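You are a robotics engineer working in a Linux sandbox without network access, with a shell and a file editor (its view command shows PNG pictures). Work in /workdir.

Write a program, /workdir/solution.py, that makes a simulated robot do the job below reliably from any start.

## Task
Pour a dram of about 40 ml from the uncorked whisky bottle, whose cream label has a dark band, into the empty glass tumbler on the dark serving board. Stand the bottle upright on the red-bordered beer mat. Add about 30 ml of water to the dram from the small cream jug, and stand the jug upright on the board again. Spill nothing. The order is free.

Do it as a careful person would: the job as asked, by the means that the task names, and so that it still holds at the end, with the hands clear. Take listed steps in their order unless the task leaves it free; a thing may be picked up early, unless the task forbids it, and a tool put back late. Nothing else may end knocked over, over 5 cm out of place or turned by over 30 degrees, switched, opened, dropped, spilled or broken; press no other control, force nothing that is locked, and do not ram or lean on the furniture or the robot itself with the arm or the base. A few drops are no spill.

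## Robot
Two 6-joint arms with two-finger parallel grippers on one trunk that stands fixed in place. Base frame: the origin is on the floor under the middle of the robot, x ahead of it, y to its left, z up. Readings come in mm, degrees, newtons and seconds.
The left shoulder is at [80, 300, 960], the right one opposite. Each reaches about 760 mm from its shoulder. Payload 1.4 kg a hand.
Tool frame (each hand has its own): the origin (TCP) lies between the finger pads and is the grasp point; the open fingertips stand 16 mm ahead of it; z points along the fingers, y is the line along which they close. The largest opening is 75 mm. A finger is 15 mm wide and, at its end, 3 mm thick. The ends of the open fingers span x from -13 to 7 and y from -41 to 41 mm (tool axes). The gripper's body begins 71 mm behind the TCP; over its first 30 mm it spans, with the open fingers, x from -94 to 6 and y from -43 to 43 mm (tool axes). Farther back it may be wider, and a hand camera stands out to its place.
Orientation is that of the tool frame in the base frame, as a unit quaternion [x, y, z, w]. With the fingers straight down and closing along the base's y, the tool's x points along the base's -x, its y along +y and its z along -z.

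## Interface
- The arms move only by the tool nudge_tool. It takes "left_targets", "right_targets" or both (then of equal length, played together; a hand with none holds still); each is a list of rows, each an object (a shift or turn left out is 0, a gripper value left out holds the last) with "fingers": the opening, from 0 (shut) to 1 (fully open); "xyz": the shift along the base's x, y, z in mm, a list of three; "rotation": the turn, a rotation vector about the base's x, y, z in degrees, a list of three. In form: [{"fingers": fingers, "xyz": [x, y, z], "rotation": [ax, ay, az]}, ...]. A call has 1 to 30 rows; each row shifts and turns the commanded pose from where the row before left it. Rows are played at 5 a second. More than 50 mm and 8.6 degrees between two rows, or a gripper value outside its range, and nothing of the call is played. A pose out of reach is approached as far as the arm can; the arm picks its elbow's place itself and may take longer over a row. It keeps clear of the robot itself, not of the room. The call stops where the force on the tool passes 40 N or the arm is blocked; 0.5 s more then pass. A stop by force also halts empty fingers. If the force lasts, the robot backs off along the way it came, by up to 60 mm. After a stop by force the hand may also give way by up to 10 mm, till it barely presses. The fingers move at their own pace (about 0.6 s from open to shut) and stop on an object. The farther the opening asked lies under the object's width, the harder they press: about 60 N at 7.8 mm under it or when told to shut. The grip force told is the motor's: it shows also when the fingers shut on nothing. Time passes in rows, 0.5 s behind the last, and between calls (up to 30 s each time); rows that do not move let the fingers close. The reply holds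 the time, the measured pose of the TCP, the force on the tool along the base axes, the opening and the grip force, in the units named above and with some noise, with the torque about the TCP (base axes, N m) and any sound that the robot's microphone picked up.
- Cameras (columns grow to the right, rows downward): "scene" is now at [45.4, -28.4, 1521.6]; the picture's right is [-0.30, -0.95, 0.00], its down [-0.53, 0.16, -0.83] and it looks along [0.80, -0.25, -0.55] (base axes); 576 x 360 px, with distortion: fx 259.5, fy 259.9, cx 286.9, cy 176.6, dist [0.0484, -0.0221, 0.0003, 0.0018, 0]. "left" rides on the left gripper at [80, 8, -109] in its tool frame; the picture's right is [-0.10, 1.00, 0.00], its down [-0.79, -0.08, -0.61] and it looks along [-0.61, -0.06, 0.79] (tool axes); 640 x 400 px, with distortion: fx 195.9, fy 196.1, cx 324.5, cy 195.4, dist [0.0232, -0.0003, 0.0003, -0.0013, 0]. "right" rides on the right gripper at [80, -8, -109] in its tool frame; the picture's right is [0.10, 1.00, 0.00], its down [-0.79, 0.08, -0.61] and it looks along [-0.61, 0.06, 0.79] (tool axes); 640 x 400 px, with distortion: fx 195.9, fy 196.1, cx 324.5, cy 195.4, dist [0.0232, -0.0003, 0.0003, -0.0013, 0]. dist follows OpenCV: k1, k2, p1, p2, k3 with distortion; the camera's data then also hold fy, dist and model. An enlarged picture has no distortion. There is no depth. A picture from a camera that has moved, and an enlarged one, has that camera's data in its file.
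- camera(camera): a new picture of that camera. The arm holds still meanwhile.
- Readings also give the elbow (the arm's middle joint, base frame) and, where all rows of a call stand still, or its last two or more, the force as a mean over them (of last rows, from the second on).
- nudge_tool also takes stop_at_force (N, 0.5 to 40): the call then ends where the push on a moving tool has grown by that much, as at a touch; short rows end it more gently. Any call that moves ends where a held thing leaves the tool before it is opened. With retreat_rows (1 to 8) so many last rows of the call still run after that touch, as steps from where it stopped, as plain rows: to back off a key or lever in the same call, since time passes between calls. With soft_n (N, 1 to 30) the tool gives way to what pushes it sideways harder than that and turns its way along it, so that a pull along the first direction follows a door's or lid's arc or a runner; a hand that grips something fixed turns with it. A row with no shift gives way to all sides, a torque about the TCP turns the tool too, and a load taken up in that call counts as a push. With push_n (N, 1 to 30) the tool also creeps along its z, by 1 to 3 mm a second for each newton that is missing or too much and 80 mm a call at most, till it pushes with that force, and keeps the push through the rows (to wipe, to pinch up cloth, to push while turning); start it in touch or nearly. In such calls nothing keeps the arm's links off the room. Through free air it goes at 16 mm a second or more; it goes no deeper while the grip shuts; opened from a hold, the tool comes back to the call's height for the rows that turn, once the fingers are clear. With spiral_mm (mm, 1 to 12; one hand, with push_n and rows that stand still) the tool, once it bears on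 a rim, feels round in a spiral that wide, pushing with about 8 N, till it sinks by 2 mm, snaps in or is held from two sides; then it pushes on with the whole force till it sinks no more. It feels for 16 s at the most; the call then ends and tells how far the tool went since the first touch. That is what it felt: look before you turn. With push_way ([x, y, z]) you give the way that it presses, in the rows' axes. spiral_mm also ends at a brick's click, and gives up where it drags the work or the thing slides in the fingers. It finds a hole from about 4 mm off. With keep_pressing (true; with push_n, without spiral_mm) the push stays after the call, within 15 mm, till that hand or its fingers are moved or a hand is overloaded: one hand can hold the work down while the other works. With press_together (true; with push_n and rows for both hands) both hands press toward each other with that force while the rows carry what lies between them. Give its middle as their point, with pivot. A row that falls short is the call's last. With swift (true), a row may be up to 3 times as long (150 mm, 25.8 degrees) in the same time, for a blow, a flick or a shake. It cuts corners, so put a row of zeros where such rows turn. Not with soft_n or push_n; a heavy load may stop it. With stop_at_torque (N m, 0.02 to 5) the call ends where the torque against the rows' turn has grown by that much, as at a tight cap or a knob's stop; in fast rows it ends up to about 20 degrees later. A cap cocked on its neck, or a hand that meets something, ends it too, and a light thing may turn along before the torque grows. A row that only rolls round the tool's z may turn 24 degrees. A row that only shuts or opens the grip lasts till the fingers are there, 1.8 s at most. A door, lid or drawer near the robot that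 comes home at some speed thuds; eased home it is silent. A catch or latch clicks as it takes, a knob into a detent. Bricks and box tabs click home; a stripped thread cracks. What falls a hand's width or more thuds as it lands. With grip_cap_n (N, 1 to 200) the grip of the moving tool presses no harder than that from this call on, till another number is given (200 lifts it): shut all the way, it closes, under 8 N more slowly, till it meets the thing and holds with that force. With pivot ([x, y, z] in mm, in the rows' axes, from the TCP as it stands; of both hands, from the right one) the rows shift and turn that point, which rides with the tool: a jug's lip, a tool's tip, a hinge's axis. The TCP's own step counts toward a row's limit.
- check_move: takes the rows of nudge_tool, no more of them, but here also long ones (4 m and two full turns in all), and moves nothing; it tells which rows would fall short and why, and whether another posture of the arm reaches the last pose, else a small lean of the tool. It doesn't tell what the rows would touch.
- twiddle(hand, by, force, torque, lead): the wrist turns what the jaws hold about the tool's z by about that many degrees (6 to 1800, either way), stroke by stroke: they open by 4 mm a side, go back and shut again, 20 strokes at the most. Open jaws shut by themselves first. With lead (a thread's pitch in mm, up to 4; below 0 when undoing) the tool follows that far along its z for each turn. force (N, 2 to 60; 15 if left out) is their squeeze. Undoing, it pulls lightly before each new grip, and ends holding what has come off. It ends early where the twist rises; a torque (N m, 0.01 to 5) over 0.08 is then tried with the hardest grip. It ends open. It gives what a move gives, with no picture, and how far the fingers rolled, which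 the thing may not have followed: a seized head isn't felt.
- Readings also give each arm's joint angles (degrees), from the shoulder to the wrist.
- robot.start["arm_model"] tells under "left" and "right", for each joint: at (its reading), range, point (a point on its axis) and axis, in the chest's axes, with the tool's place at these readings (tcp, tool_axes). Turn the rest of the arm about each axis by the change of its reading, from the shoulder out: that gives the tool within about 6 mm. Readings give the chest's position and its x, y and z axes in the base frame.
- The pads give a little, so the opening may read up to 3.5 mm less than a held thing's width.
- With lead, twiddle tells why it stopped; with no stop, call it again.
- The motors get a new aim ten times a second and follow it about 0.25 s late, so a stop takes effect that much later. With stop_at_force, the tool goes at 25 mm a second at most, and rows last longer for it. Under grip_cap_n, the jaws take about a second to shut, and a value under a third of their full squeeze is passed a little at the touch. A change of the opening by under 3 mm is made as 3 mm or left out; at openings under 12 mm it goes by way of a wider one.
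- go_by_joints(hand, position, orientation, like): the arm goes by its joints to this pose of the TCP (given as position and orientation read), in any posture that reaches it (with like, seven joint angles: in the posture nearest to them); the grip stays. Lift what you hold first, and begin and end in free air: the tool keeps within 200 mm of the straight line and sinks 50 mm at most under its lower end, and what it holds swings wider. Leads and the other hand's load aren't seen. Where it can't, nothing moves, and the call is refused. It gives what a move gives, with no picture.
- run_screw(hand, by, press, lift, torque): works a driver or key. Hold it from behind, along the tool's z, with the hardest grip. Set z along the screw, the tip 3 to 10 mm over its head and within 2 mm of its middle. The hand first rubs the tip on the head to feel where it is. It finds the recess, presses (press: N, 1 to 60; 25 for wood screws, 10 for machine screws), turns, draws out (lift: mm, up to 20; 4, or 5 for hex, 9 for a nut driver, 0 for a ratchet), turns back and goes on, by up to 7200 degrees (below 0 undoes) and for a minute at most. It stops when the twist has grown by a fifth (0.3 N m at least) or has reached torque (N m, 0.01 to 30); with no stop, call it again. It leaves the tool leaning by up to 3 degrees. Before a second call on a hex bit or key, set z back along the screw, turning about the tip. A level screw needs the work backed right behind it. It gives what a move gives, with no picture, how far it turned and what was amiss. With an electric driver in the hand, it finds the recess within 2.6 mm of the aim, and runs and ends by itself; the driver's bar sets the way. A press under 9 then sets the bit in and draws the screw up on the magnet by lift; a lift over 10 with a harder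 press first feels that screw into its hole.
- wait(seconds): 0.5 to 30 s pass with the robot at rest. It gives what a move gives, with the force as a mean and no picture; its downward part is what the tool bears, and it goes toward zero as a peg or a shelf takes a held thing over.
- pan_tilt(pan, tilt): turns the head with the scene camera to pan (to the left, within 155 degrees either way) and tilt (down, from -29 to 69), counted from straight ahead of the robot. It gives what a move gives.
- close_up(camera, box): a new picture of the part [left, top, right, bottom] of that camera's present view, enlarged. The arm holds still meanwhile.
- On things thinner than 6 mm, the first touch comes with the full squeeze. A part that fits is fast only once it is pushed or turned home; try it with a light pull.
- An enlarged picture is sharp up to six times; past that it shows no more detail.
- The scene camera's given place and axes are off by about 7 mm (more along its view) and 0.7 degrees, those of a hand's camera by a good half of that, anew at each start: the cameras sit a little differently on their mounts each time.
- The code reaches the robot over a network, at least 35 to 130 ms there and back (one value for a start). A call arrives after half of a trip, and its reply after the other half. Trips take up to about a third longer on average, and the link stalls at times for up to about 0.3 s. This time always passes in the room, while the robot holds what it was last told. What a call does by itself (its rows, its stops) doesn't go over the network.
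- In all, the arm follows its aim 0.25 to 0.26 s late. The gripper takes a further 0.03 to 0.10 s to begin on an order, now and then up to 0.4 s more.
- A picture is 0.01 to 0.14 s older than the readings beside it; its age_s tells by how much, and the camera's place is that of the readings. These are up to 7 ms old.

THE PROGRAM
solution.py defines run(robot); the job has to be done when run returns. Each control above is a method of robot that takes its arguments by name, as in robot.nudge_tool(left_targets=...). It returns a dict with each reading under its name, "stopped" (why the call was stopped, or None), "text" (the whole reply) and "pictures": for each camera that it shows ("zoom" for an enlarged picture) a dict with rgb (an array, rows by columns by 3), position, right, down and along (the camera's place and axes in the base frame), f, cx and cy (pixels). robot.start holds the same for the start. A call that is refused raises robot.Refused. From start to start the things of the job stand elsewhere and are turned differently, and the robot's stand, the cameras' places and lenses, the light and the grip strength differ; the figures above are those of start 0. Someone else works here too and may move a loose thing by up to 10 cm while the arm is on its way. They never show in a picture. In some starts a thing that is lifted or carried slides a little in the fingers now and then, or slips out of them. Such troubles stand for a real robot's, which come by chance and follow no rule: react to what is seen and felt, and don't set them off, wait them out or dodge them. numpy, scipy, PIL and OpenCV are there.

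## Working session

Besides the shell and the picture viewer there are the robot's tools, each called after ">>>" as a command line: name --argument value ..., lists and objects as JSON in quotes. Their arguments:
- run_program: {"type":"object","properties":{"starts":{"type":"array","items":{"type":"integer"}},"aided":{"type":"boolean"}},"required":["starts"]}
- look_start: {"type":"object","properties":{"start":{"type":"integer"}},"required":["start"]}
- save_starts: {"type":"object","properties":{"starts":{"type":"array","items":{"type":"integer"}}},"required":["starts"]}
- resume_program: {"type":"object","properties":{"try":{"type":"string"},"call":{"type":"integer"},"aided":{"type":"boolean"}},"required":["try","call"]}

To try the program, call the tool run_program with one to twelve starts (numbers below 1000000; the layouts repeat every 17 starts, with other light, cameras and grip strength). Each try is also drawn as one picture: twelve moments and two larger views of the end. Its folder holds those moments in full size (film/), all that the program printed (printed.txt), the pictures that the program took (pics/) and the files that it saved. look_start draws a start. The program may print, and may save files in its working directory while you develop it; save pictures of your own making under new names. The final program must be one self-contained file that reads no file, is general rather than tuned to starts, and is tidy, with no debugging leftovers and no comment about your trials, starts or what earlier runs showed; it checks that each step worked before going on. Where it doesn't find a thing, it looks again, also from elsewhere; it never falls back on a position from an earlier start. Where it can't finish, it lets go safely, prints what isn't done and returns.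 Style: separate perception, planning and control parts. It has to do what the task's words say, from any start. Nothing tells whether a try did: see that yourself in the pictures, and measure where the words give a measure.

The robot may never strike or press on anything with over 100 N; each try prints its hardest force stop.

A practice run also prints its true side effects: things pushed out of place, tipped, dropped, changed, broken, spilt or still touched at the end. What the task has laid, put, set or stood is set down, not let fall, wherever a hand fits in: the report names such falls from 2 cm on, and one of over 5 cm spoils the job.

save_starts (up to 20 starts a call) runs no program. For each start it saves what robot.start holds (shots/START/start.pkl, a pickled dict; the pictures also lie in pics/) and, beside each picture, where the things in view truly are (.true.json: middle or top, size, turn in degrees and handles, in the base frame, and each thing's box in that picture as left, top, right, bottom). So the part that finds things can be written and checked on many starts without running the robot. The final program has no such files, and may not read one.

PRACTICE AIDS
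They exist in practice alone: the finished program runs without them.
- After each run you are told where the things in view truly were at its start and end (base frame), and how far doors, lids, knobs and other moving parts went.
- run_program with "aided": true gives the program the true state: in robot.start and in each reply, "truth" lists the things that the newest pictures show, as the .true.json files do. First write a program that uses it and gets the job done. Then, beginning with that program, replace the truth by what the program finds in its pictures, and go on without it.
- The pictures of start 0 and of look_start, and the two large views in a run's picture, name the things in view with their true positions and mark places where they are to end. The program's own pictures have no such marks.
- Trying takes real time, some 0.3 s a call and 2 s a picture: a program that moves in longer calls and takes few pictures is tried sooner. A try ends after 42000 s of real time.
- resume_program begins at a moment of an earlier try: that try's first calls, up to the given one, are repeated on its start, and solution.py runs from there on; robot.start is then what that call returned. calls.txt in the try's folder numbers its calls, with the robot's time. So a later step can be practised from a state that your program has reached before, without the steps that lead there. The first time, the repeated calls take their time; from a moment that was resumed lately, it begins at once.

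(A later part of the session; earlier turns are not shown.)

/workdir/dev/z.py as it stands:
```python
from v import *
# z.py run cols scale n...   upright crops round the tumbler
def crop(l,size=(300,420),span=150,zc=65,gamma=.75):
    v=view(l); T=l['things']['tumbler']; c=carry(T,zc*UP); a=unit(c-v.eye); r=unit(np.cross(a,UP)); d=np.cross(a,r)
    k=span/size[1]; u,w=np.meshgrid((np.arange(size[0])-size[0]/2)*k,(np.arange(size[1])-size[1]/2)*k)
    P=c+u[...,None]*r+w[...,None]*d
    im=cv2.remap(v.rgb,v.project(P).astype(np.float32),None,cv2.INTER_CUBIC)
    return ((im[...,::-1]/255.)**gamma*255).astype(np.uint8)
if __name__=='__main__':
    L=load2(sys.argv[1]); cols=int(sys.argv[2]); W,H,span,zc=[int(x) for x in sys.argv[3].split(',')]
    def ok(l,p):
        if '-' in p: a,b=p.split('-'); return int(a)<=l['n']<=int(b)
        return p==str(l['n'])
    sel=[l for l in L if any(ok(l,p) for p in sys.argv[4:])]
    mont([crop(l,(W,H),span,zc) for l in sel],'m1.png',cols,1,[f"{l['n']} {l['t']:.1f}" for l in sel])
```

View /workdir/dev/m1.png

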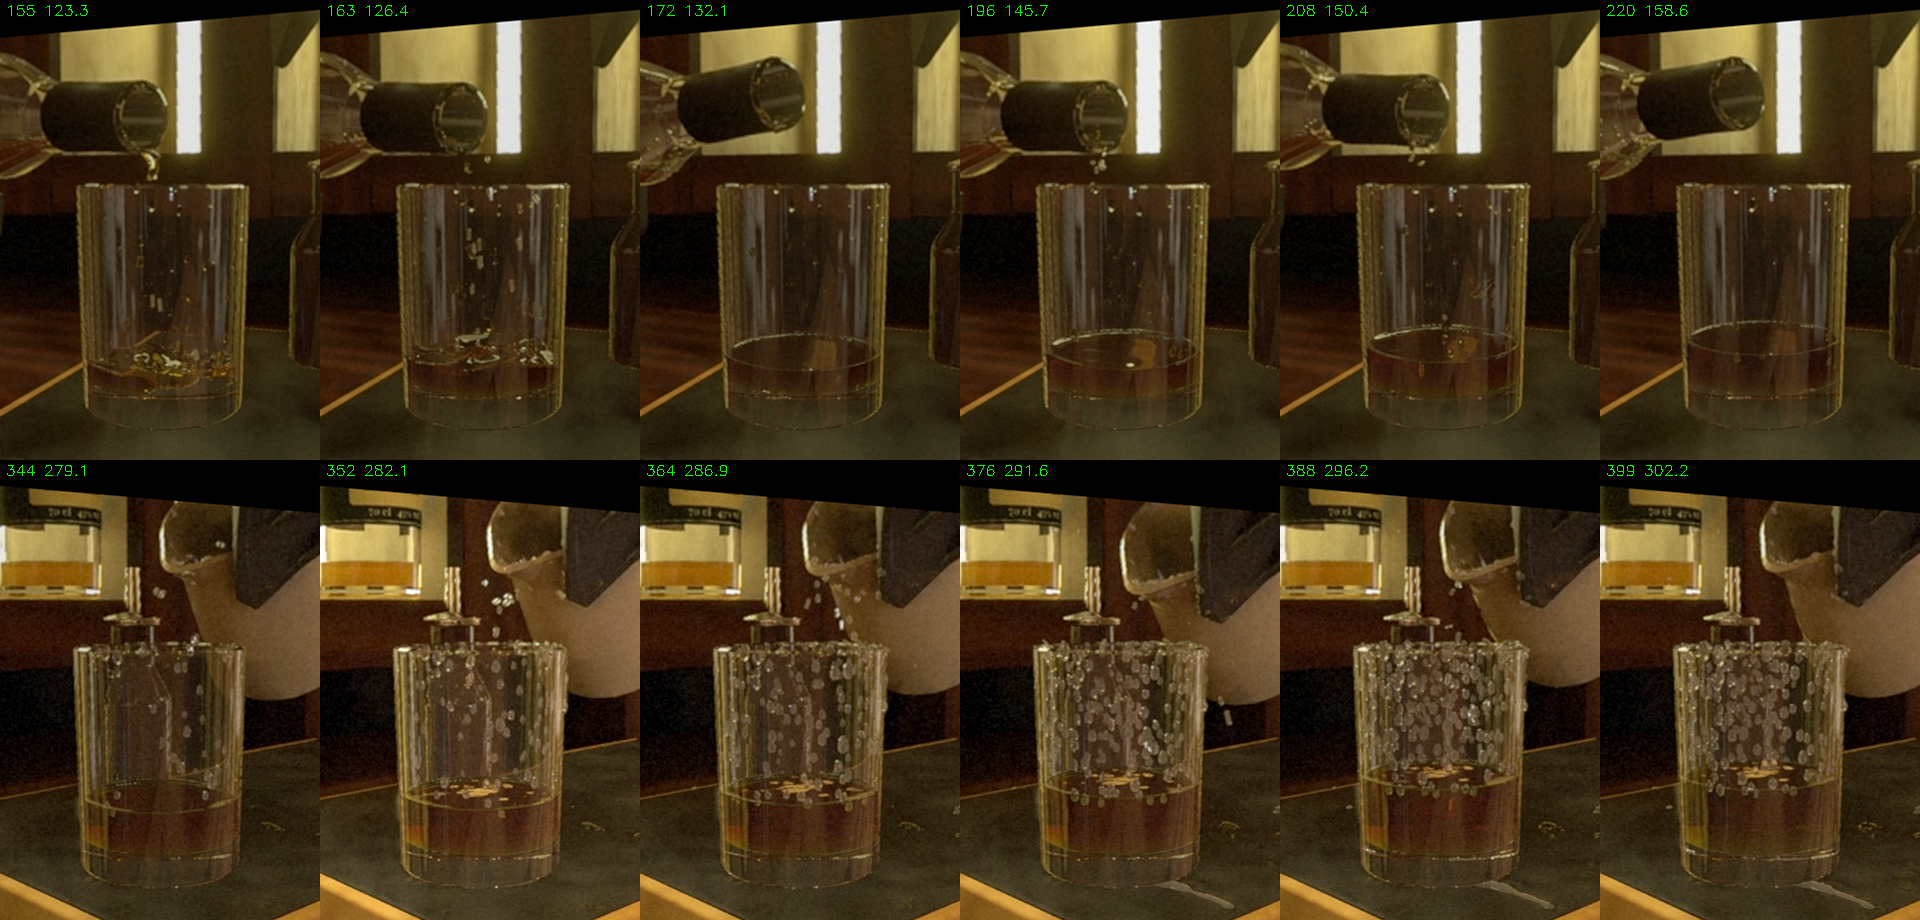

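```bash
cd /workdir/dev && python3 z.py 017_start4 6 320,300,100,108 340 342 344 345 347 348 349 351 353 356 357 360 365 368 369 372 373 377 381 384 385 389 391 392
```

```text
(no output)
```

View /workdir/dev/m1.png

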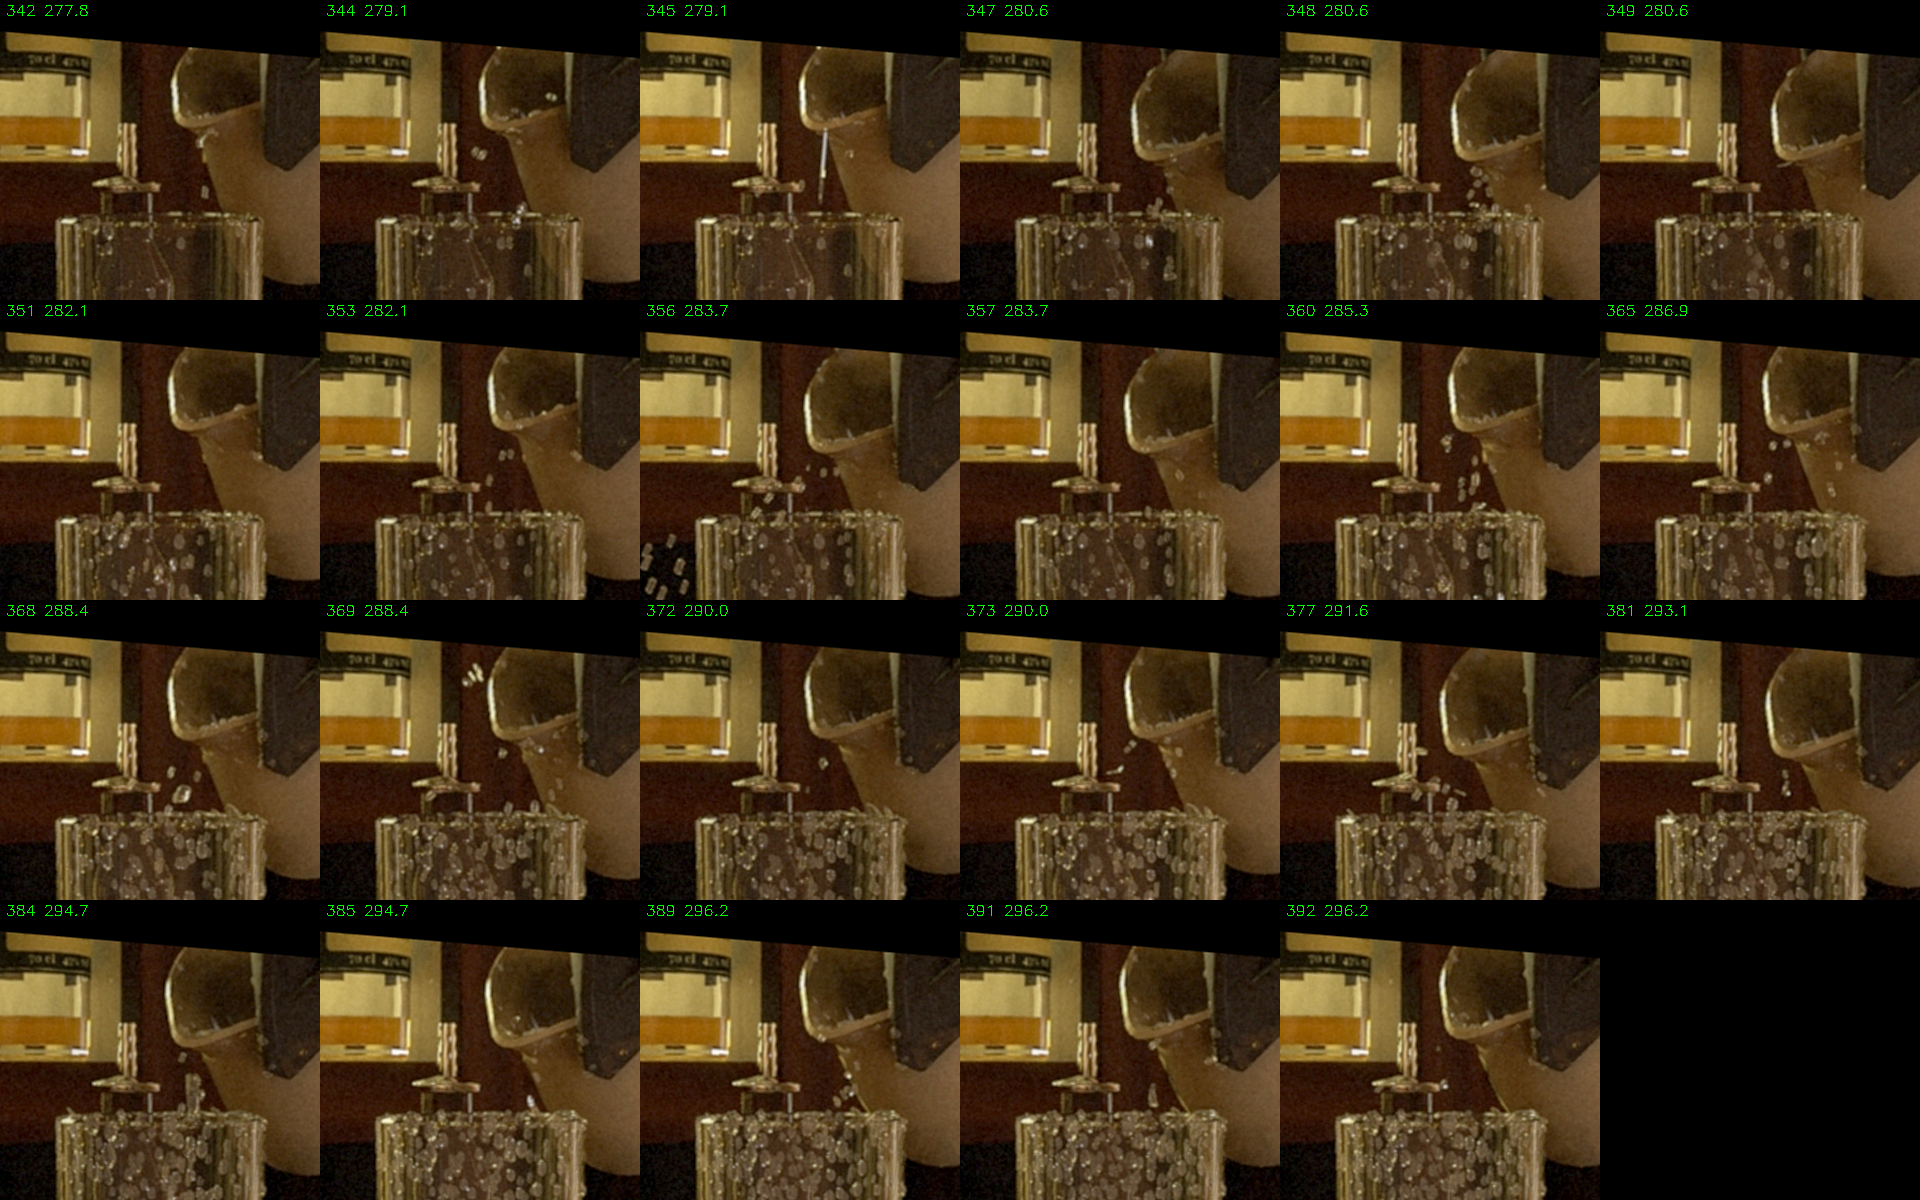

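```bash
cd /workdir; ls; ls src dev runs; wc -l src/*; cat src/a0_head.py src/a1_arm.py src/b_shapes.py
```

```text
dev
mk.sh
pics
runs
shots
solution.py
src
start0
dev:
D.pkl
H.pkl
base0.py
core.py
debug.py
e1.py
e2.py
e3.py
e4.py
e5.py
g1.py
g2.py
g3.py
g4.py
g5.py
g6.py
g7.py
kin.py
lay.py
m1.png
m2.png
mont.py
pl.py
plot.py
rect.py
show.py
sol.py
t1.py
t10.py
t11.py
t12.py
t13.py
t14.py
t2.py
t3.py
t4.py
t5.py
t6.py
t7.py
t8.py
t9.py
tools.py
v.py
z.py

runs:
002_start0
003_start2
004_start0
004_start1
004_start2
005_start10
005_start11
005_start12
005_start13
005_start14
005_start3
005_start4
005_start5
005_start6
005_start7
005_start8
005_start9
006_start15
006_start16
006_start17
006_start34
007_start5
008_start5
009_start5
010_start22
010_start5
011_start5
012_start2
013_start5
014_start2
014_start4
014_start5
015_start1
015_start4
015_start9
016_start4
017_start4

src:
a0_head.py
a1_arm.py
b_shapes.py
c2_world.py
c_view.py
d2_gauge.py
d_eyes.py
e_plan.py
f_control.py
g_job.py
  134 src/a0_head.py
   67 src/a1_arm.py
  137 src/b_shapes.py
  213 src/c2_world.py
  231 src/c_view.py
   83 src/d2_gauge.py
  187 src/d_eyes.py
  310 src/e_plan.py
  131 src/f_control.py
  230 src/g_job.py
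 1723 total
"""Pour a dram of whisky, stand the bottle on the beer mat and add water from the jug.

Lengths are in mm, angles in degrees, volumes in ml. A pose is a 4 x 4 matrix.
The parts, in order: geometry, perception, planning, control and the job itself.
"""
from dataclasses import dataclass, field
from functools import cache, partial
from itertools import count, product

import cv2
import numpy as np
from scipy.spatial.distance import cdist
from scipy.spatial.transform import Rotation

DRAM_ML = 40.0
WATER_ML = 30.0

COUNTER_Z = 903.0
BOARD_SIZE = (220.0, 365.0, 28.0)
BOARD_Z = COUNTER_Z + BOARD_SIZE[2]
MAT_SIZE = (94.0, 94.0, 2.0)


class Trouble(Exception):
    """A step cannot be done or did not work."""


# ======================================================================================
# Geometry
# ======================================================================================

UP = np.array([0.0, 0.0, 1.0])


def length(v):
    return np.linalg.norm(v, axis=-1)


def unit(v):
    v = np.asarray(v, float)
    return v / np.maximum(length(v), 1e-9)[..., None]


def wrap(angle):
    return (angle + 180.0) % 360.0 - 180.0


def bearing(v):
    return np.degrees(np.arctan2(v[..., 1], v[..., 0]))


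def compass(angle):
    """The level unit vector with this bearing."""
    a = np.radians(angle)
    return np.stack([np.cos(a), np.sin(a), np.zeros_like(a)], -1)


def turn(vector):
    """Rotation matrices of rotation vectors."""
    angle = np.radians(length(vector))[..., None, None]
    cross = np.cross(np.eye(3), unit(vector)[..., None, :])
    return np.eye(3) + np.sin(angle) * cross + (1 - np.cos(angle)) * (cross @ cross)


def turn_of(matrix):
    """Rotation vectors of rotation matrices or poses."""
    m = np.asarray(matrix)[..., :3, :3]
    return Rotation.from_matrix(m.reshape(-1, 3, 3)).as_rotvec(degrees=True).reshape(m.shape[:-1])


def pose(place=(0, 0, 0), axes=np.eye(3)):
    place, axes = np.asarray(place, float), np.asarray(axes, float)
    out = np.zeros(np.broadcast_shapes(place.shape[:-1], axes.shape[:-2]) + (4, 4))
    out[..., :3, :3], out[..., :3, 3], out[..., 3, 3] = axes, place, 1.0
    return out


def place_of(p):
    return p[..., :3, 3]


def axes_of(p):
    return p[..., :3, :3]


def standing(place, yaw=0.0):
    return pose(place, turn(np.multiply.outer(yaw, UP)))


def yaw_of(p):
    return bearing(p[..., :3, 0])


def lean_of(p):
    return np.degrees(np.arccos(np.clip(p[..., 2, 2], -1, 1)))


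def shifted(p, by):
    return pose(by) @ p


def inverse(p):
    return np.linalg.inv(p)


def carry(p, points):
    """Points (n x 3, or one) given in the frame of p, in the frame that p is given in."""
    points = np.asarray(points, float)
    if points.ndim == 1:
        return axes_of(p) @ points + place_of(p)
    return points @ np.swapaxes(axes_of(p), -1, -2) + place_of(p)[..., None, :]


def nudged(p, step, about):
    """p shifted by step[:3] and turned by step[3:] about a point."""
    spin = turn(step[..., 3:])
    return pose(about - spin @ about + step[..., :3], spin) @ p


def gap(a, b):
    """The shift and the turn that lead from pose a to pose b, as six numbers."""
    spin = axes_of(b) @ np.swapaxes(axes_of(a), -1, -2)
    return np.concatenate([place_of(b) - place_of(a), turn_of(spin)], -1)


def line(a, b, mm, degrees, eased=False):
    """Poses on the straight way from a (left out) to b, no farther apart than given."""
    d = gap(a, b)
    steps = max(length(d[:3]) / mm, length(d[3:]) / degrees)
    count = int(1.5 * steps + 1.8 if eased else steps + 1)
    t = np.arange(1, count + 1)[:, None] / count
    return nudged(a, (3 * t ** 2 - 2 * t ** 3 if eased else t) * d, place_of(a))


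# ======================================================================================
# Geometry: the arms
# ======================================================================================
# Joints are counted alike for both arms: swing, shoulder, elbow, wrist pitch, yaw and roll.

LINKS = np.array([(0, 0, 0), (20, 0, 0), (0, 0, 264), (245, 0, 60), (74, 0, 0), (0, 0, 0)], float)
JOINT_AXES = np.eye(3)[[2, 1, 1, 1, 2, 0]]
JOINT_RANGE = np.array([(-100, -88, -64, -88, -88, -118), (100, 118, 85, 88, 88, 118)], float)
STIFFNESS = np.array([80, 80, 80, 10, 10, 10.0])                # N m per radian
FRICTION = np.array([0.19, 0.42, 0.38, 0.44, 0.23, 0.26])       # degrees that a joint trails
FLANGE = pose((166.5, 0, -44), [[0, 0, 1], [0, 1, 0], [-1, 0, 0]])


def hand_pose(place, heading, pitch):
    """A hand that points along heading and pitch degrees down, with its camera underneath."""
    return pose(place, turn(heading * UP) @ turn((0, pitch, 0)) @ axes_of(FLANGE))


class Chain:
    """The kinematics of one arm. All methods take stacks of poses or joint angles as well."""

    def __init__(self, root):
        self.root = np.asarray(root, float)

    def frames(self, joints):
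        frame, frames = pose(self.root), []
        for k in range(6):
            frame = frame @ pose(LINKS[k], turn(joints[..., k, None] * JOINT_AXES[k]))
            frames.append(frame)
        return np.stack(frames, -3)

    def hand(self, joints):
        return self.frames(joints)[..., 5, :, :] @ FLANGE

    def joints(self, hand):
        flange = hand @ inverse(FLANGE)
        wrist = place_of(flange) - self.root
        swing = bearing(wrist)
        axes = turn(np.multiply.outer(-swing, UP)) @ axes_of(flange)
        dip = np.arctan2(-axes[..., 2, 0], axes[..., 0, 0])
        out = length(wrist[..., :2]) - LINKS[1, 0] - LINKS[4, 0] * np.cos(dip)
        high = wrist[..., 2] + LINKS[4, 0] * np.sin(dip)
        upper, fore = length(LINKS[2]), length(LINKS[3])
        bend = np.arccos(np.clip((out ** 2 + high ** 2 - upper ** 2 - fore ** 2)
                                 / (2 * upper * fore), -1, 1))
        shoulder = np.arctan2(out, high) - np.arctan2(fore * np.sin(bend),
                                                      upper + fore * np.cos(bend))
        elbow = bend - np.arctan2(LINKS[3, 0], LINKS[3, 2])
        return np.degrees(np.stack([
            np.radians(swing), shoulder, elbow, dip - shoulder - elbow,
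            np.arcsin(np.clip(axes[..., 1, 0], -1, 1)),
            np.arctan2(-axes[..., 1, 2], axes[..., 1, 1])], -1))

    def jacobian(self, joints, point=(0, 0, 0)):
        """The shift and turn of a point of the tool frame for one degree of each joint."""
        frames = self.frames(joints)
        at = carry(frames[..., 5, :, :] @ FLANGE, point)
        axes = (axes_of(frames) @ JOINT_AXES[..., None])[..., 0]
        shifts = np.radians(np.cross(axes, at[..., None, :] - place_of(frames)))
        return np.swapaxes(np.concatenate([shifts, axes], -1), -1, -2)


def joint_room(joints):
    """The degrees that are left to the nearest end of a joint's range."""
    return np.minimum(joints - JOINT_RANGE[0], JOINT_RANGE[1] - joints).min(-1)


# ======================================================================================
# Perception: what things look like
# ======================================================================================
# An outline is an n x 6 array: points on a thing's visible edges, and the edges' directions.

def stroke(corners, step=3.0):
    """Outline along a polyline."""
    corners = np.asarray(corners, float)
    run = np.r_[0, np.cumsum(length(np.diff(corners, axis=0)))]
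    at = np.arange(step / 2, run[-1], step)
    leg = np.searchsorted(run, at) - 1
    way = unit(corners[leg + 1] - corners[leg])
    return np.hstack([corners[leg] + way * (at - run[leg])[:, None], way])


def ring(radius, z, middle=0.0, half=180.0, step=3.0):
    return stroke(compass(np.linspace(middle - half, middle + half, 90)) * radius + z * UP, step)


def rectangle(half_x, half_y, z, step):
    signs = ((1, 1), (-1, 1), (-1, -1), (1, -1), (1, 1))
    return stroke([(a * half_x, b * half_y, z) for a, b in signs], step)


def flanks(profile, eye, step=3.0):
    """The two sides of a turned body with this (radius, height) profile, as seen from eye."""
    r, _, z, dr, _, dz = stroke([(r, 0, z) for r, z in profile], step).T
    cosine = (r + dr / np.maximum(dz, 1e-3) * (eye[2] - z)) / length(eye[:2])
    seen = np.abs(cosine) < 0.95
    r, z, dr, dz = (v[seen, None] for v in (r, z, dr, dz))
    sides = []
    for sign in (1, -1):
        out = compass(bearing(eye) + sign * np.degrees(np.arccos(cosine[seen])))
        sides.append(np.hstack([out * r + z * UP, out * dr + dz * UP]))
    return np.vstack(sides)


BOTTLE = ((32.5, 3), (32.5, 163), (29, 175), (16.5, 207), (14.8, 217), (15, 224), (14.3, 274))
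TUMBLER = ((32.1, 0), (34, 88))
TUMBLER_INSIDE = ((29.7, 11), (31.6, 88))
JUG = ((34, 0.5), (36, 3), (36.5, 8), (36.5, 16), (35.6, 27), (34, 42), (32, 58), (30.7, 68),
       (31.2, 76), (32.2, 86))
JUG_HANDLE = ((34, 67), (40, 76.5), (48, 80), (57, 77), (63.5, 68), (65.5, 58), (62.5, 44),
              (55, 30), (46, 20), (38, 14))
JUG_HANDLE_RADIUS = 3.7
JUG_SPOUT = 6.1
JAR = ((38.5, 0), (39, 150))
DASHER = ((21, 1), (21, 58), (11, 76), (10.5, 84))


def bottle_outline(eye):
    near = bearing(eye)
    mouth = 180 if eye[2] > 274 else 80
    return np.vstack([flanks(BOTTLE[:6], eye, 4), flanks(BOTTLE[5:], eye, 1.5),
                      ring(14.2, 274, near, mouth, 1.5), ring(15, 224, near, 80, 1.5),
                      ring(31.5, 1, near, 80), ring(32.5, 41, step=9), ring(32.5, 146, step=9)])


def tumbler_outline(eye):
    return np.vstack([flanks(TUMBLER, eye), ring(32.6, 87, step=2),
                      ring(32, 0.5, bearing(eye), 80)])


def jug_outline(eye):
    around = np.linspace(-180, 180, 121)
    spout = JUG_SPOUT * np.exp(-(around / 20.0) ** 2)[:, None]
    parts = [flanks(JUG, eye), ring(35, 0.3, bearing(eye), 60)]
    for radius in (32.2, 28.8):
        parts.append(stroke(compass(around) * (radius + spout) + 86 * UP))
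    core = stroke([(-r, 0, z) for r, z in JUG_HANDLE], 2)
    sight = unit(core[:, :3] - eye)
    back = np.linspace(5, 90, 12)[:, None, None]
    before = core[:, :3] - back * sight
    seen = ~((length(before[..., :2]) < 33) & (before[..., 2] < 86)).any(0)
    across = unit(np.cross(sight, core[:, 3:])) * JUG_HANDLE_RADIUS
    parts += [np.hstack([core[:, :3] + s * across, core[:, 3:]])[seen] for s in (1, -1)]
    return np.vstack(parts)


def jar_outline(eye):
    return np.vstack([flanks(JAR, eye, 4), ring(38, 149.5), ring(38, 0.5, bearing(eye), 80)])


def dasher_outline(eye):
    return np.vstack([flanks(DASHER, eye, 2), flanks(((3, 102), (2.3, 124)), eye, 2),
                      ring(20.5, 0.5, bearing(eye), 80, 2)])


def board_outline(eye):
    x, y, z = BOARD_SIZE[0] / 2, BOARD_SIZE[1] / 2, BOARD_SIZE[2]
    foot = rectangle(x - 0.5, y - 0.5, 0.3, 5)
    facing = np.cross(eye - foot[:, :3], foot[:, 3:])[:, 2] > 0
    return np.vstack([rectangle(x, y, z, 5), rectangle(x - 5.5, y - 6.3, z, 5), foot[facing]])


def mat_outline(eye):
    return np.vstack([rectangle(half, half, MAT_SIZE[2], 4) for half in (47.2, 41.5, 36.8)])


@dataclass(frozen=True)
class Kind:
    outline: object
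    radius: float
    height: float
    least_score: float      # of a fit that counts as found
    yaws: tuple = (0.0,)    # the turns in which it is looked for


KINDS = {
    "board": Kind(board_outline, 213, BOARD_SIZE[2], 0.3, (-3.0, 0.0, 3.0)),
    "mat": Kind(mat_outline, 66, MAT_SIZE[2], 0.3, tuple(np.arange(-45, 45, 7.5))),
    "bottle": Kind(bottle_outline, 32.5, 274, 0.25),
    "tumbler": Kind(tumbler_outline, 34, 88, 0.25),
    "jug": Kind(jug_outline, 36.5, 86, 0.25, tuple(np.arange(0, 360, 10.0))),
    "jar": Kind(jar_outline, 39, 150, 0.25),
    "dasher": Kind(dasher_outline, 21, 124, 0.25),
}


def finger_outline():
    """The open fingers as the hand's own camera sees them, in the tool frame."""
    edges = (((6.5, 39.4, 9), (6.5, 46.5, -20), (6.5, 61.7, -55)),
             ((-7.7, 37.5, 7), (-21.3, 37.5, -6), (-30.4, 37.5, -22), (-37.7, 37.5, -36)),
             ((6.5, 38.7, 5), (6.5, 39.2, -60)), ((6.5, 40, -63.5), (6.5, 58, -63.5)))
    return np.vstack([stroke(np.multiply(e, (1, s, 1)), 1.5) for e in edges for s in (1, -1)])


def gripper_blocks(opening):
    """Corner points of convex pieces that cover the gripper in its own camera's view."""
    y = opening / 2
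    finger = np.array([(7, y, 11), (7, y + 3, 11), (-22, y - 1, -4), (-60, y - 1, -50),
                       (7, y + 27, -56), (7, y + 27, -70), (7, y - 1, -70), (-60, y + 27, -70)])
    rail = [(x, s * 50, z) for x in (-2, -60) for s in (1, -1) for z in (-52, -88)]
    body = [(x, s * 32, z) for x in (-14, -60) for s in (1, -1) for z in (-70, -150)]
    return [finger, finger * (1, -1, 1), np.array(rail), np.array(body)]
```

```bash
cd /workdir; cat src/e_plan.py
```

```text
# ======================================================================================
# Planning
# ======================================================================================

OPEN = 75.0
STAND_OFF = 85.0        # from where a hand goes in to grip
LOW_LIFT = 20.0         # for moves on the board
LIFT = 60.0
LIP_SHORT = 13.0        # how far before the tumbler's middle the lip is held
RIM_GAP = 10.0          # between the tumbler and what is poured from
LEEWAY = 38.0           # how far from its place the tumbler may be left
REGRIP_COST = 0.8


def grips_of(swings, holds, depth):
    """Poses of a vessel in the hand: its lip's bearing from the hand's, and (pitch, height)."""
    return np.array([inverse(hand_pose(height * UP, -swing, pitch) @ pose(depth * UP))
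                     for swing in swings for pitch, height in holds])


@dataclass(frozen=True, eq=False)
class Vessel:
    name: str
    sides: tuple                # the hands that may take it
    grips: np.ndarray
    width: tuple                # the openings that a good grip can have
    weight: float               # a first guess, in newtons
    lip: tuple = None
    first_tilt: float = 0.0     # at which nothing runs out yet
    last_tilt: float = 0.0
    tilt_step: float = 0.0
    skews: tuple = (0,)         # how far beside its lip's own way it may be tilted


WHISKY = Vessel("bottle", ("left",), grips_of([-90], [(10, 126)], 4), width=(58, 68), weight=5.5,
                lip=(11, 0, 274), first_tilt=68, last_tilt=108, tilt_step=0.7)
WATER = Vessel("jug", ("right", "left"),
               grips_of([*range(-42, 43, 7), 120, 130, 145, 162, 180, 198, 215, 230, 240],
                        [(20, 66), (30, 67), (40, 68), (50, 69)], 1),
               width=(56, 70), weight=2.5,
               lip=(38, 0, 86), first_tilt=30, last_tilt=72, tilt_step=1.2, skews=(0, -16, 16))
GLASS = Vessel("tumbler", ("left", "right"), grips_of([0], [(20, 70), (28, 64)], 2),
               width=(62, 71), weight=2.5)
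VESSELS = {vessel.name: vessel for vessel in (WHISKY, WATER, GLASS)}


def shortfall(value, least, ample):
    """A cost that is 0 from ample on, rises steeply towards least and is endless below that."""
    spare = np.clip((value - least) / (ample - least), 0, 1)
    return np.where(value < least, np.inf, 0.5 * (1 - spare) ** 2 / (spare + 0.15))


def posture_cost(hand, poses):
    joints = hand.joints_for(poses)
    return shortfall(joint_room(joints), 1, 20) + (joints[..., 4] / 150) ** 2


def backed_off(at, distance):
    return at @ pose(np.multiply.outer(distance, -UP))


def cheapest(options, what):
    """Of (cost, option) pairs, the option that costs least."""
    cost, option = min(options, key=lambda pair: pair[0], default=(np.inf, None))
    if not np.isfinite(cost):
        raise Trouble(f"there is no free way to {what}")
    return option


class Pour:
    """A way of tilting a vessel with its lip over the tumbler, as low as it may be."""

    def __init__(self, vessel, grip, skew, heading, raised):
        self.vessel, self.skew, self.heading, self.raised = vessel, skew, heading, raised
        self.tilts = np.linspace(vessel.first_tilt, vessel.last_tilt, 25)
        gripper = moved_balls(inverse(grip), gripper_balls(np.mean(vessel.width)))
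        balls = np.vstack([vessel_balls(vessel.name), gripper])
        balls = moved_balls(self._tilted(self.tilts), balls)
        outside = np.maximum(length(balls[..., :2]) - KINDS["tumbler"].radius, 0)
        room = (balls[..., 3] + RIM_GAP) ** 2 - outside ** 2
        over_board = balls[..., 3] + RIM_GAP - KINDS["tumbler"].height
        lowest = np.where(room > 0, np.sqrt(np.abs(room)), over_board)
        self.heights = (lowest - balls[..., 2]).max(1)

    def _tilted(self, tilt):
        axes = turn(np.multiply.outer(tilt, (0, 1, 0))) @ turn(self.skew * UP)
        return pose((-LIP_SHORT, 0, 0), axes) @ pose(np.negative(self.vessel.lip))

    def pose(self, tumbler, tilt):
        """The vessel's pose at this tilt."""
        height = KINDS["tumbler"].height + self.raised + np.interp(tilt, self.tilts, self.heights)
        return (standing(place_of(tumbler), self.heading)
                @ shifted(self._tilted(tilt), np.multiply.outer(height, UP)))


def best_pour(world, hand, vessel, grip, tumbler):
    """The cost of the best pour with this grip, and that pour."""
    if vessel is WATER and grip[2, 0] < 0:
        return np.inf, None     # a spout that points at the hand would pour over the fingers
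    obstacles = world.obstacles("left", "right", "tumbler", vessel.name)
    headings, options = np.arange(0, 360, 6.0), [(np.inf, None)]
    for skew in vessel.skews:
        pours = Pour(vessel, grip, skew, headings[:, None], 0.0)
        poses = pours.pose(tumbler, pours.tilts[::6]) @ inverse(grip)
        postures = posture_cost(hand, poses).max(1) + (skew / 40) ** 2
        able = postures < min(cost for cost, _ in options)
        if not able.any():
            continue
        balls = hand.balls(poses[able], np.mean(vessel.width), vessel.name, grip)
        for raised in (0, 10, 20):
            room = obstacles.clearance(balls + (0, 0, raised, 0)).min(1)
            costs = (postures[able] + shortfall(room, 2, 30)
                     + ((pours.heights[8:].mean() + raised) / 50) ** 2)
            options.append((costs.min(), (skew, headings[able][costs.argmin()], raised)))
    cost, way = min(options, key=lambda pair: pair[0])
    return cost, Pour(vessel, grip, *way) if np.isfinite(cost) else None


def plan_pour(world, hand, vessel):
    return cheapest([best_pour(world, hand, vessel, hand.grip, world.pose_of("tumbler"))],
                    f"pour from the {vessel.name}")


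def pour_costs(world, vessel, tumbler):
    """The cost of pouring, for each hand and grip."""
    usable = np.isfinite(grip_costs(vessel))
    return np.array([[best_pour(world, world.hands[side], vessel, grip, tumbler)[0] if good
                      else np.inf for grip, good in zip(vessel.grips, usable)]
                     for side in vessel.sides])


def hold_costs(world, hand, name, stands, grips):
    """For each pose of a standing vessel and each grip, the cost of going in or out."""
    ways = backed_off(inverse(grips)[:, None], np.linspace(0, STAND_OFF, 4))
    poses = stands[:, None, None] @ ways
    costs = posture_cost(hand, poses).max(-1)
    able = np.isfinite(costs)
    room = world.obstacles("left", "right", name).clearance(hand.balls(poses[able], OPEN))
    costs[able] += shortfall(room.min(-1), 1, 20)
    return costs


@cache
def grip_costs(vessel):
    """How near the fingers come to a handle or a spout in each grip."""
    ears = Obstacles(balls=[handle_and_spout()] if vessel is WATER else [])
    ways = backed_off(inverse(vessel.grips)[:, None], np.linspace(0, STAND_OFF, 18))
    return shortfall(ears.clearance(moved_balls(ways, gripper_balls(OPEN))).min(1), 1, 10)


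def stand_costs(world, name, stands):
    neighbours = world.obstacles("left", "right", "furniture", name)
    return shortfall(neighbours.clearance(moved_balls(stands, vessel_balls(name))), 1, 30)


def stands_at(places, yaw=0.0, step=10.0):
    return standing(np.reshape(places, (-1, 1, 3)), yaw + np.arange(0, 360, step)).reshape(-1, 4, 4)


def board_stands(world, first=None):
    """Poses in which to stand the jug on the board, beginning with first if that is one."""
    places = grid_on(world.pose_of("board"), (-58, 40), (-128, 129), BOARD_Z, 32)
    stands = stands_at(places, step=12.0)
    on_board = first is not None and place_of(first)[2] > BOARD_Z - 1
    return np.vstack([first[None], stands]) if on_board else stands


@dataclass
class Take:
    side: str
    at: np.ndarray              # the vessel's pose; a round one is counted as turned to suit
    grip: np.ndarray
    move_to: np.ndarray = None  # where to stand it first, if no grip here serves for pouring


def take_costs(world, vessel, stands):
    """The cost of taking or standing a vessel, for each hand, pose and grip."""
    return grip_costs(vessel) + np.array([
        hold_costs(world, world.hands[side], vessel.name, stands, vessel.grips)
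        for side in vessel.sides])


def ways_round(vessel, at):
    """The poses that a standing vessel may be counted to have."""
    return at[None] if vessel is WATER else stands_at(place_of(at), step=4.0)


def plan_take(world, vessel, to_pour):
    """With which hand and grip to take a vessel."""
    at, grips = world.pose_of(vessel.name), vessel.grips
    stands = ways_round(vessel, at)
    taking = take_costs(world, vessel, stands)
    pouring = pour_costs(world, vessel, world.pose_of("tumbler"))[:, None] if to_pour else 0
    costs = taking + pouring
    h, s, g = np.unravel_index(costs.argmin(), costs.shape)
    options = [(costs.min(), Take(vessel.sides[h], stands[s], grips[g]))]
    if vessel is WATER and to_pour and costs.min() > pouring.min() + REGRIP_COST:
        stands = board_stands(world)
        crowding = stand_costs(world, vessel.name, stands)
        stands, crowding = stands[crowding < 0.5], crowding[crowding < 0.5]
        there = take_costs(world, vessel, stands)
        onward = (there + pouring).min((0, 2))
        for _ in range(3):
            standing_it = there + (crowding + onward + REGRIP_COST)[:, None]
            onward = np.minimum(onward, (there + standing_it.min(1, keepdims=True)).min((0, 2)))
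        costs = taking + standing_it + length(gap(at, stands))[:, None] / 2000
        h, s, g = np.unravel_index(costs.argmin(), costs.shape)
        options.append((costs.min(), Take(vessel.sides[h], at, grips[g], stands[s])))
    return cheapest(options, f"take the {vessel.name}")


def best_shift(world, place):
    """The cost of moving the tumbler to a place without turning it, and how to take it."""
    here, there = (ways_round(GLASS, at) for at in (world.pose_of("tumbler"), pose(place)))
    costs = take_costs(world, GLASS, here) + take_costs(world, GLASS, there)
    h, s, g = np.unravel_index(costs.argmin(), costs.shape)
    return (costs.min() + REGRIP_COST + stand_costs(world, "tumbler", there[s]),
            Take(GLASS.sides[h], here[s], GLASS.grips[g], there[s]))


def plan_fetch(world, vessel):
    """How to bring the tumbler within a good reach for pouring; None if it is best left."""
    tumbler, board = world.pose_of("tumbler"), world.pose_of("board")
    taking = take_costs(world, vessel, ways_round(vessel, world.pose_of(vessel.name))).min(1)
    taking = np.minimum(taking, grip_costs(vessel) + 1.5 * REGRIP_COST)
    options = [((taking + pour_costs(world, vessel, tumbler)).min(), None)]
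    shifts = [far * compass(way) for far in (LEEWAY - 4, 90, 150) for way in range(90, 271, 30)]
    edge = np.multiply(BOARD_SIZE, (0.5, 0.5, 1)) - (45, 45, 0)
    for place in carry(board, np.clip(place_of(inverse(board) @ tumbler) + shifts, -edge, edge)):
        cost, take = best_shift(world, place)
        cost *= 1 if length(place - place_of(tumbler)) < LEEWAY else 2
        if cost + taking.min() < min(total for total, _ in options):
            options.append((cost + (taking + pour_costs(world, vessel, take.move_to)).min(), take))
    return cheapest(options, f"reach the tumbler with the {vessel.name}")


def plan_return(world, vessel, stands):
    """How to take a vessel that is only to be stood elsewhere."""
    if vessel is GLASS:
        return cheapest([best_shift(world, place_of(stands[0]))], "put the tumbler back")
    return plan_take(world, vessel, to_pour=False)


def plan_stand(world, hand, stands):
    """In which of these poses to stand what a hand holds; the first is the likeliest."""
    costs = (hold_costs(world, hand, hand.held, stands, hand.grip[None])[:, 0]
             + stand_costs(world, hand.held, stands) + length(gap(stands[0], stands)) / 500)
    return cheapest(zip(costs, stands), f"stand the {hand.held}")


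def plan_watch(world, hand, worker, pour):
    """A pose from which the free hand sees the level and is out of the other's way."""
    tumbler = world.pose_of("tumbler")
    level = carry(tumbler, 25 * UP)
    poses, costs = [], []
    for around, distance, rise, swerve in product(range(90, 271, 8), (260, 320, 380), (14, 20),
                                                  (-20, 0, 20)):
        eye = level + distance * (compass(around) + np.tan(np.radians(rise)) * UP)
        poses.append(hand_pose(eye, around + 180 + swerve, 8 + rise) @ pose(-place_of(hand.mount)))
        costs.append((distance / 900) ** 2 + (swerve / 100) ** 2 + (rise / 50) ** 2)
    poses = np.array(poses)
    costs = costs + posture_cost(hand, poses) + shortfall(place_of(poses)[:, 0], 280, 360)
    pouring = worker.balls(pour.pose(tumbler, pour.tilts[::6]) @ inverse(worker.grip))
    obstacles = world.obstacles(hand.side)
    screens = world.obstacles("left", "right", "tumbler", worker.held, "furniture")
    for found in (obstacles, screens):
        found.balls.append(pouring.reshape(-1, 4))
    able = np.isfinite(costs)
    costs[able] += shortfall(obstacles.clearance(hand.balls(poses[able])), 12, 60)
    wall = np.vstack([ring(26, z, step=20)[:, :3] for z in (10, 42)]) + place_of(tumbler)
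    for k in np.flatnonzero(np.isfinite(costs)):
        eye = place_of(poses[k] @ hand.mount)
        costs[k] += shortfall(screens.sight_gap(eye, wall).min(), -5, 25)
    return cheapest(zip(costs, poses), "watch the tumbler")


def plan_route(world, side, goal):
    """Corner poses of a free way to the goal: straight, or raised and drawn back as needed."""
    hand = world.hands[side]
    start, obstacles = hand.pose, world.obstacles(side, hand.held)
    ends = np.array([start, goal])
    room_at_ends = obstacles.clearance(hand.balls(ends))
    least_joint_room = min(3, joint_room(hand.joints_for(ends)).min() - 1)
    options = []
    for rise, front in product((None, 0, 40, 80, 130), (2000, 500, 420, 350)):
        corners = ends.copy()
        corners[:, 0, 3] = np.minimum(corners[:, 0, 3], front)
        if rise is not None:
            corners[:, 2, 3] = corners[:, 2, 3].max() + rise
        for route in ([start, *corners, goal], [start, corners[1], goal],
                      [start, corners[0], goal]):
            poses = np.vstack([line(a, b, 20, 8) for a, b in zip(route, route[1:])])
            if joint_room(hand.joints_for(poses)).min() < least_joint_room:
                continue
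            from_ends = length(place_of(poses)[:, None] - place_of(ends))
            wanted = np.minimum((room_at_ends + 0.3 * from_ends).min(1), 35)
            spare = (obstacles.clearance(hand.balls(poses)) - wanted) / np.maximum(wanted, 10)
            options.append((shortfall(spare.min(), -0.5, 0) + len(poses) / 100, route[1:]))
    return cheapest(options, f"move the {side} hand")


def park_pose(hand):
    """A pose out of the head camera's view, with any load upright."""
    side = np.sign(hand.chain.root[1])
    if not hand.held:
        return hand_pose((300, 360 * side, 1080), -20 * side, 55)
    heading = bearing(inverse(hand.grip)[:3, 2])
    return standing((410, 400 * side, 1010), 10 * side - heading) @ inverse(hand.grip)
```

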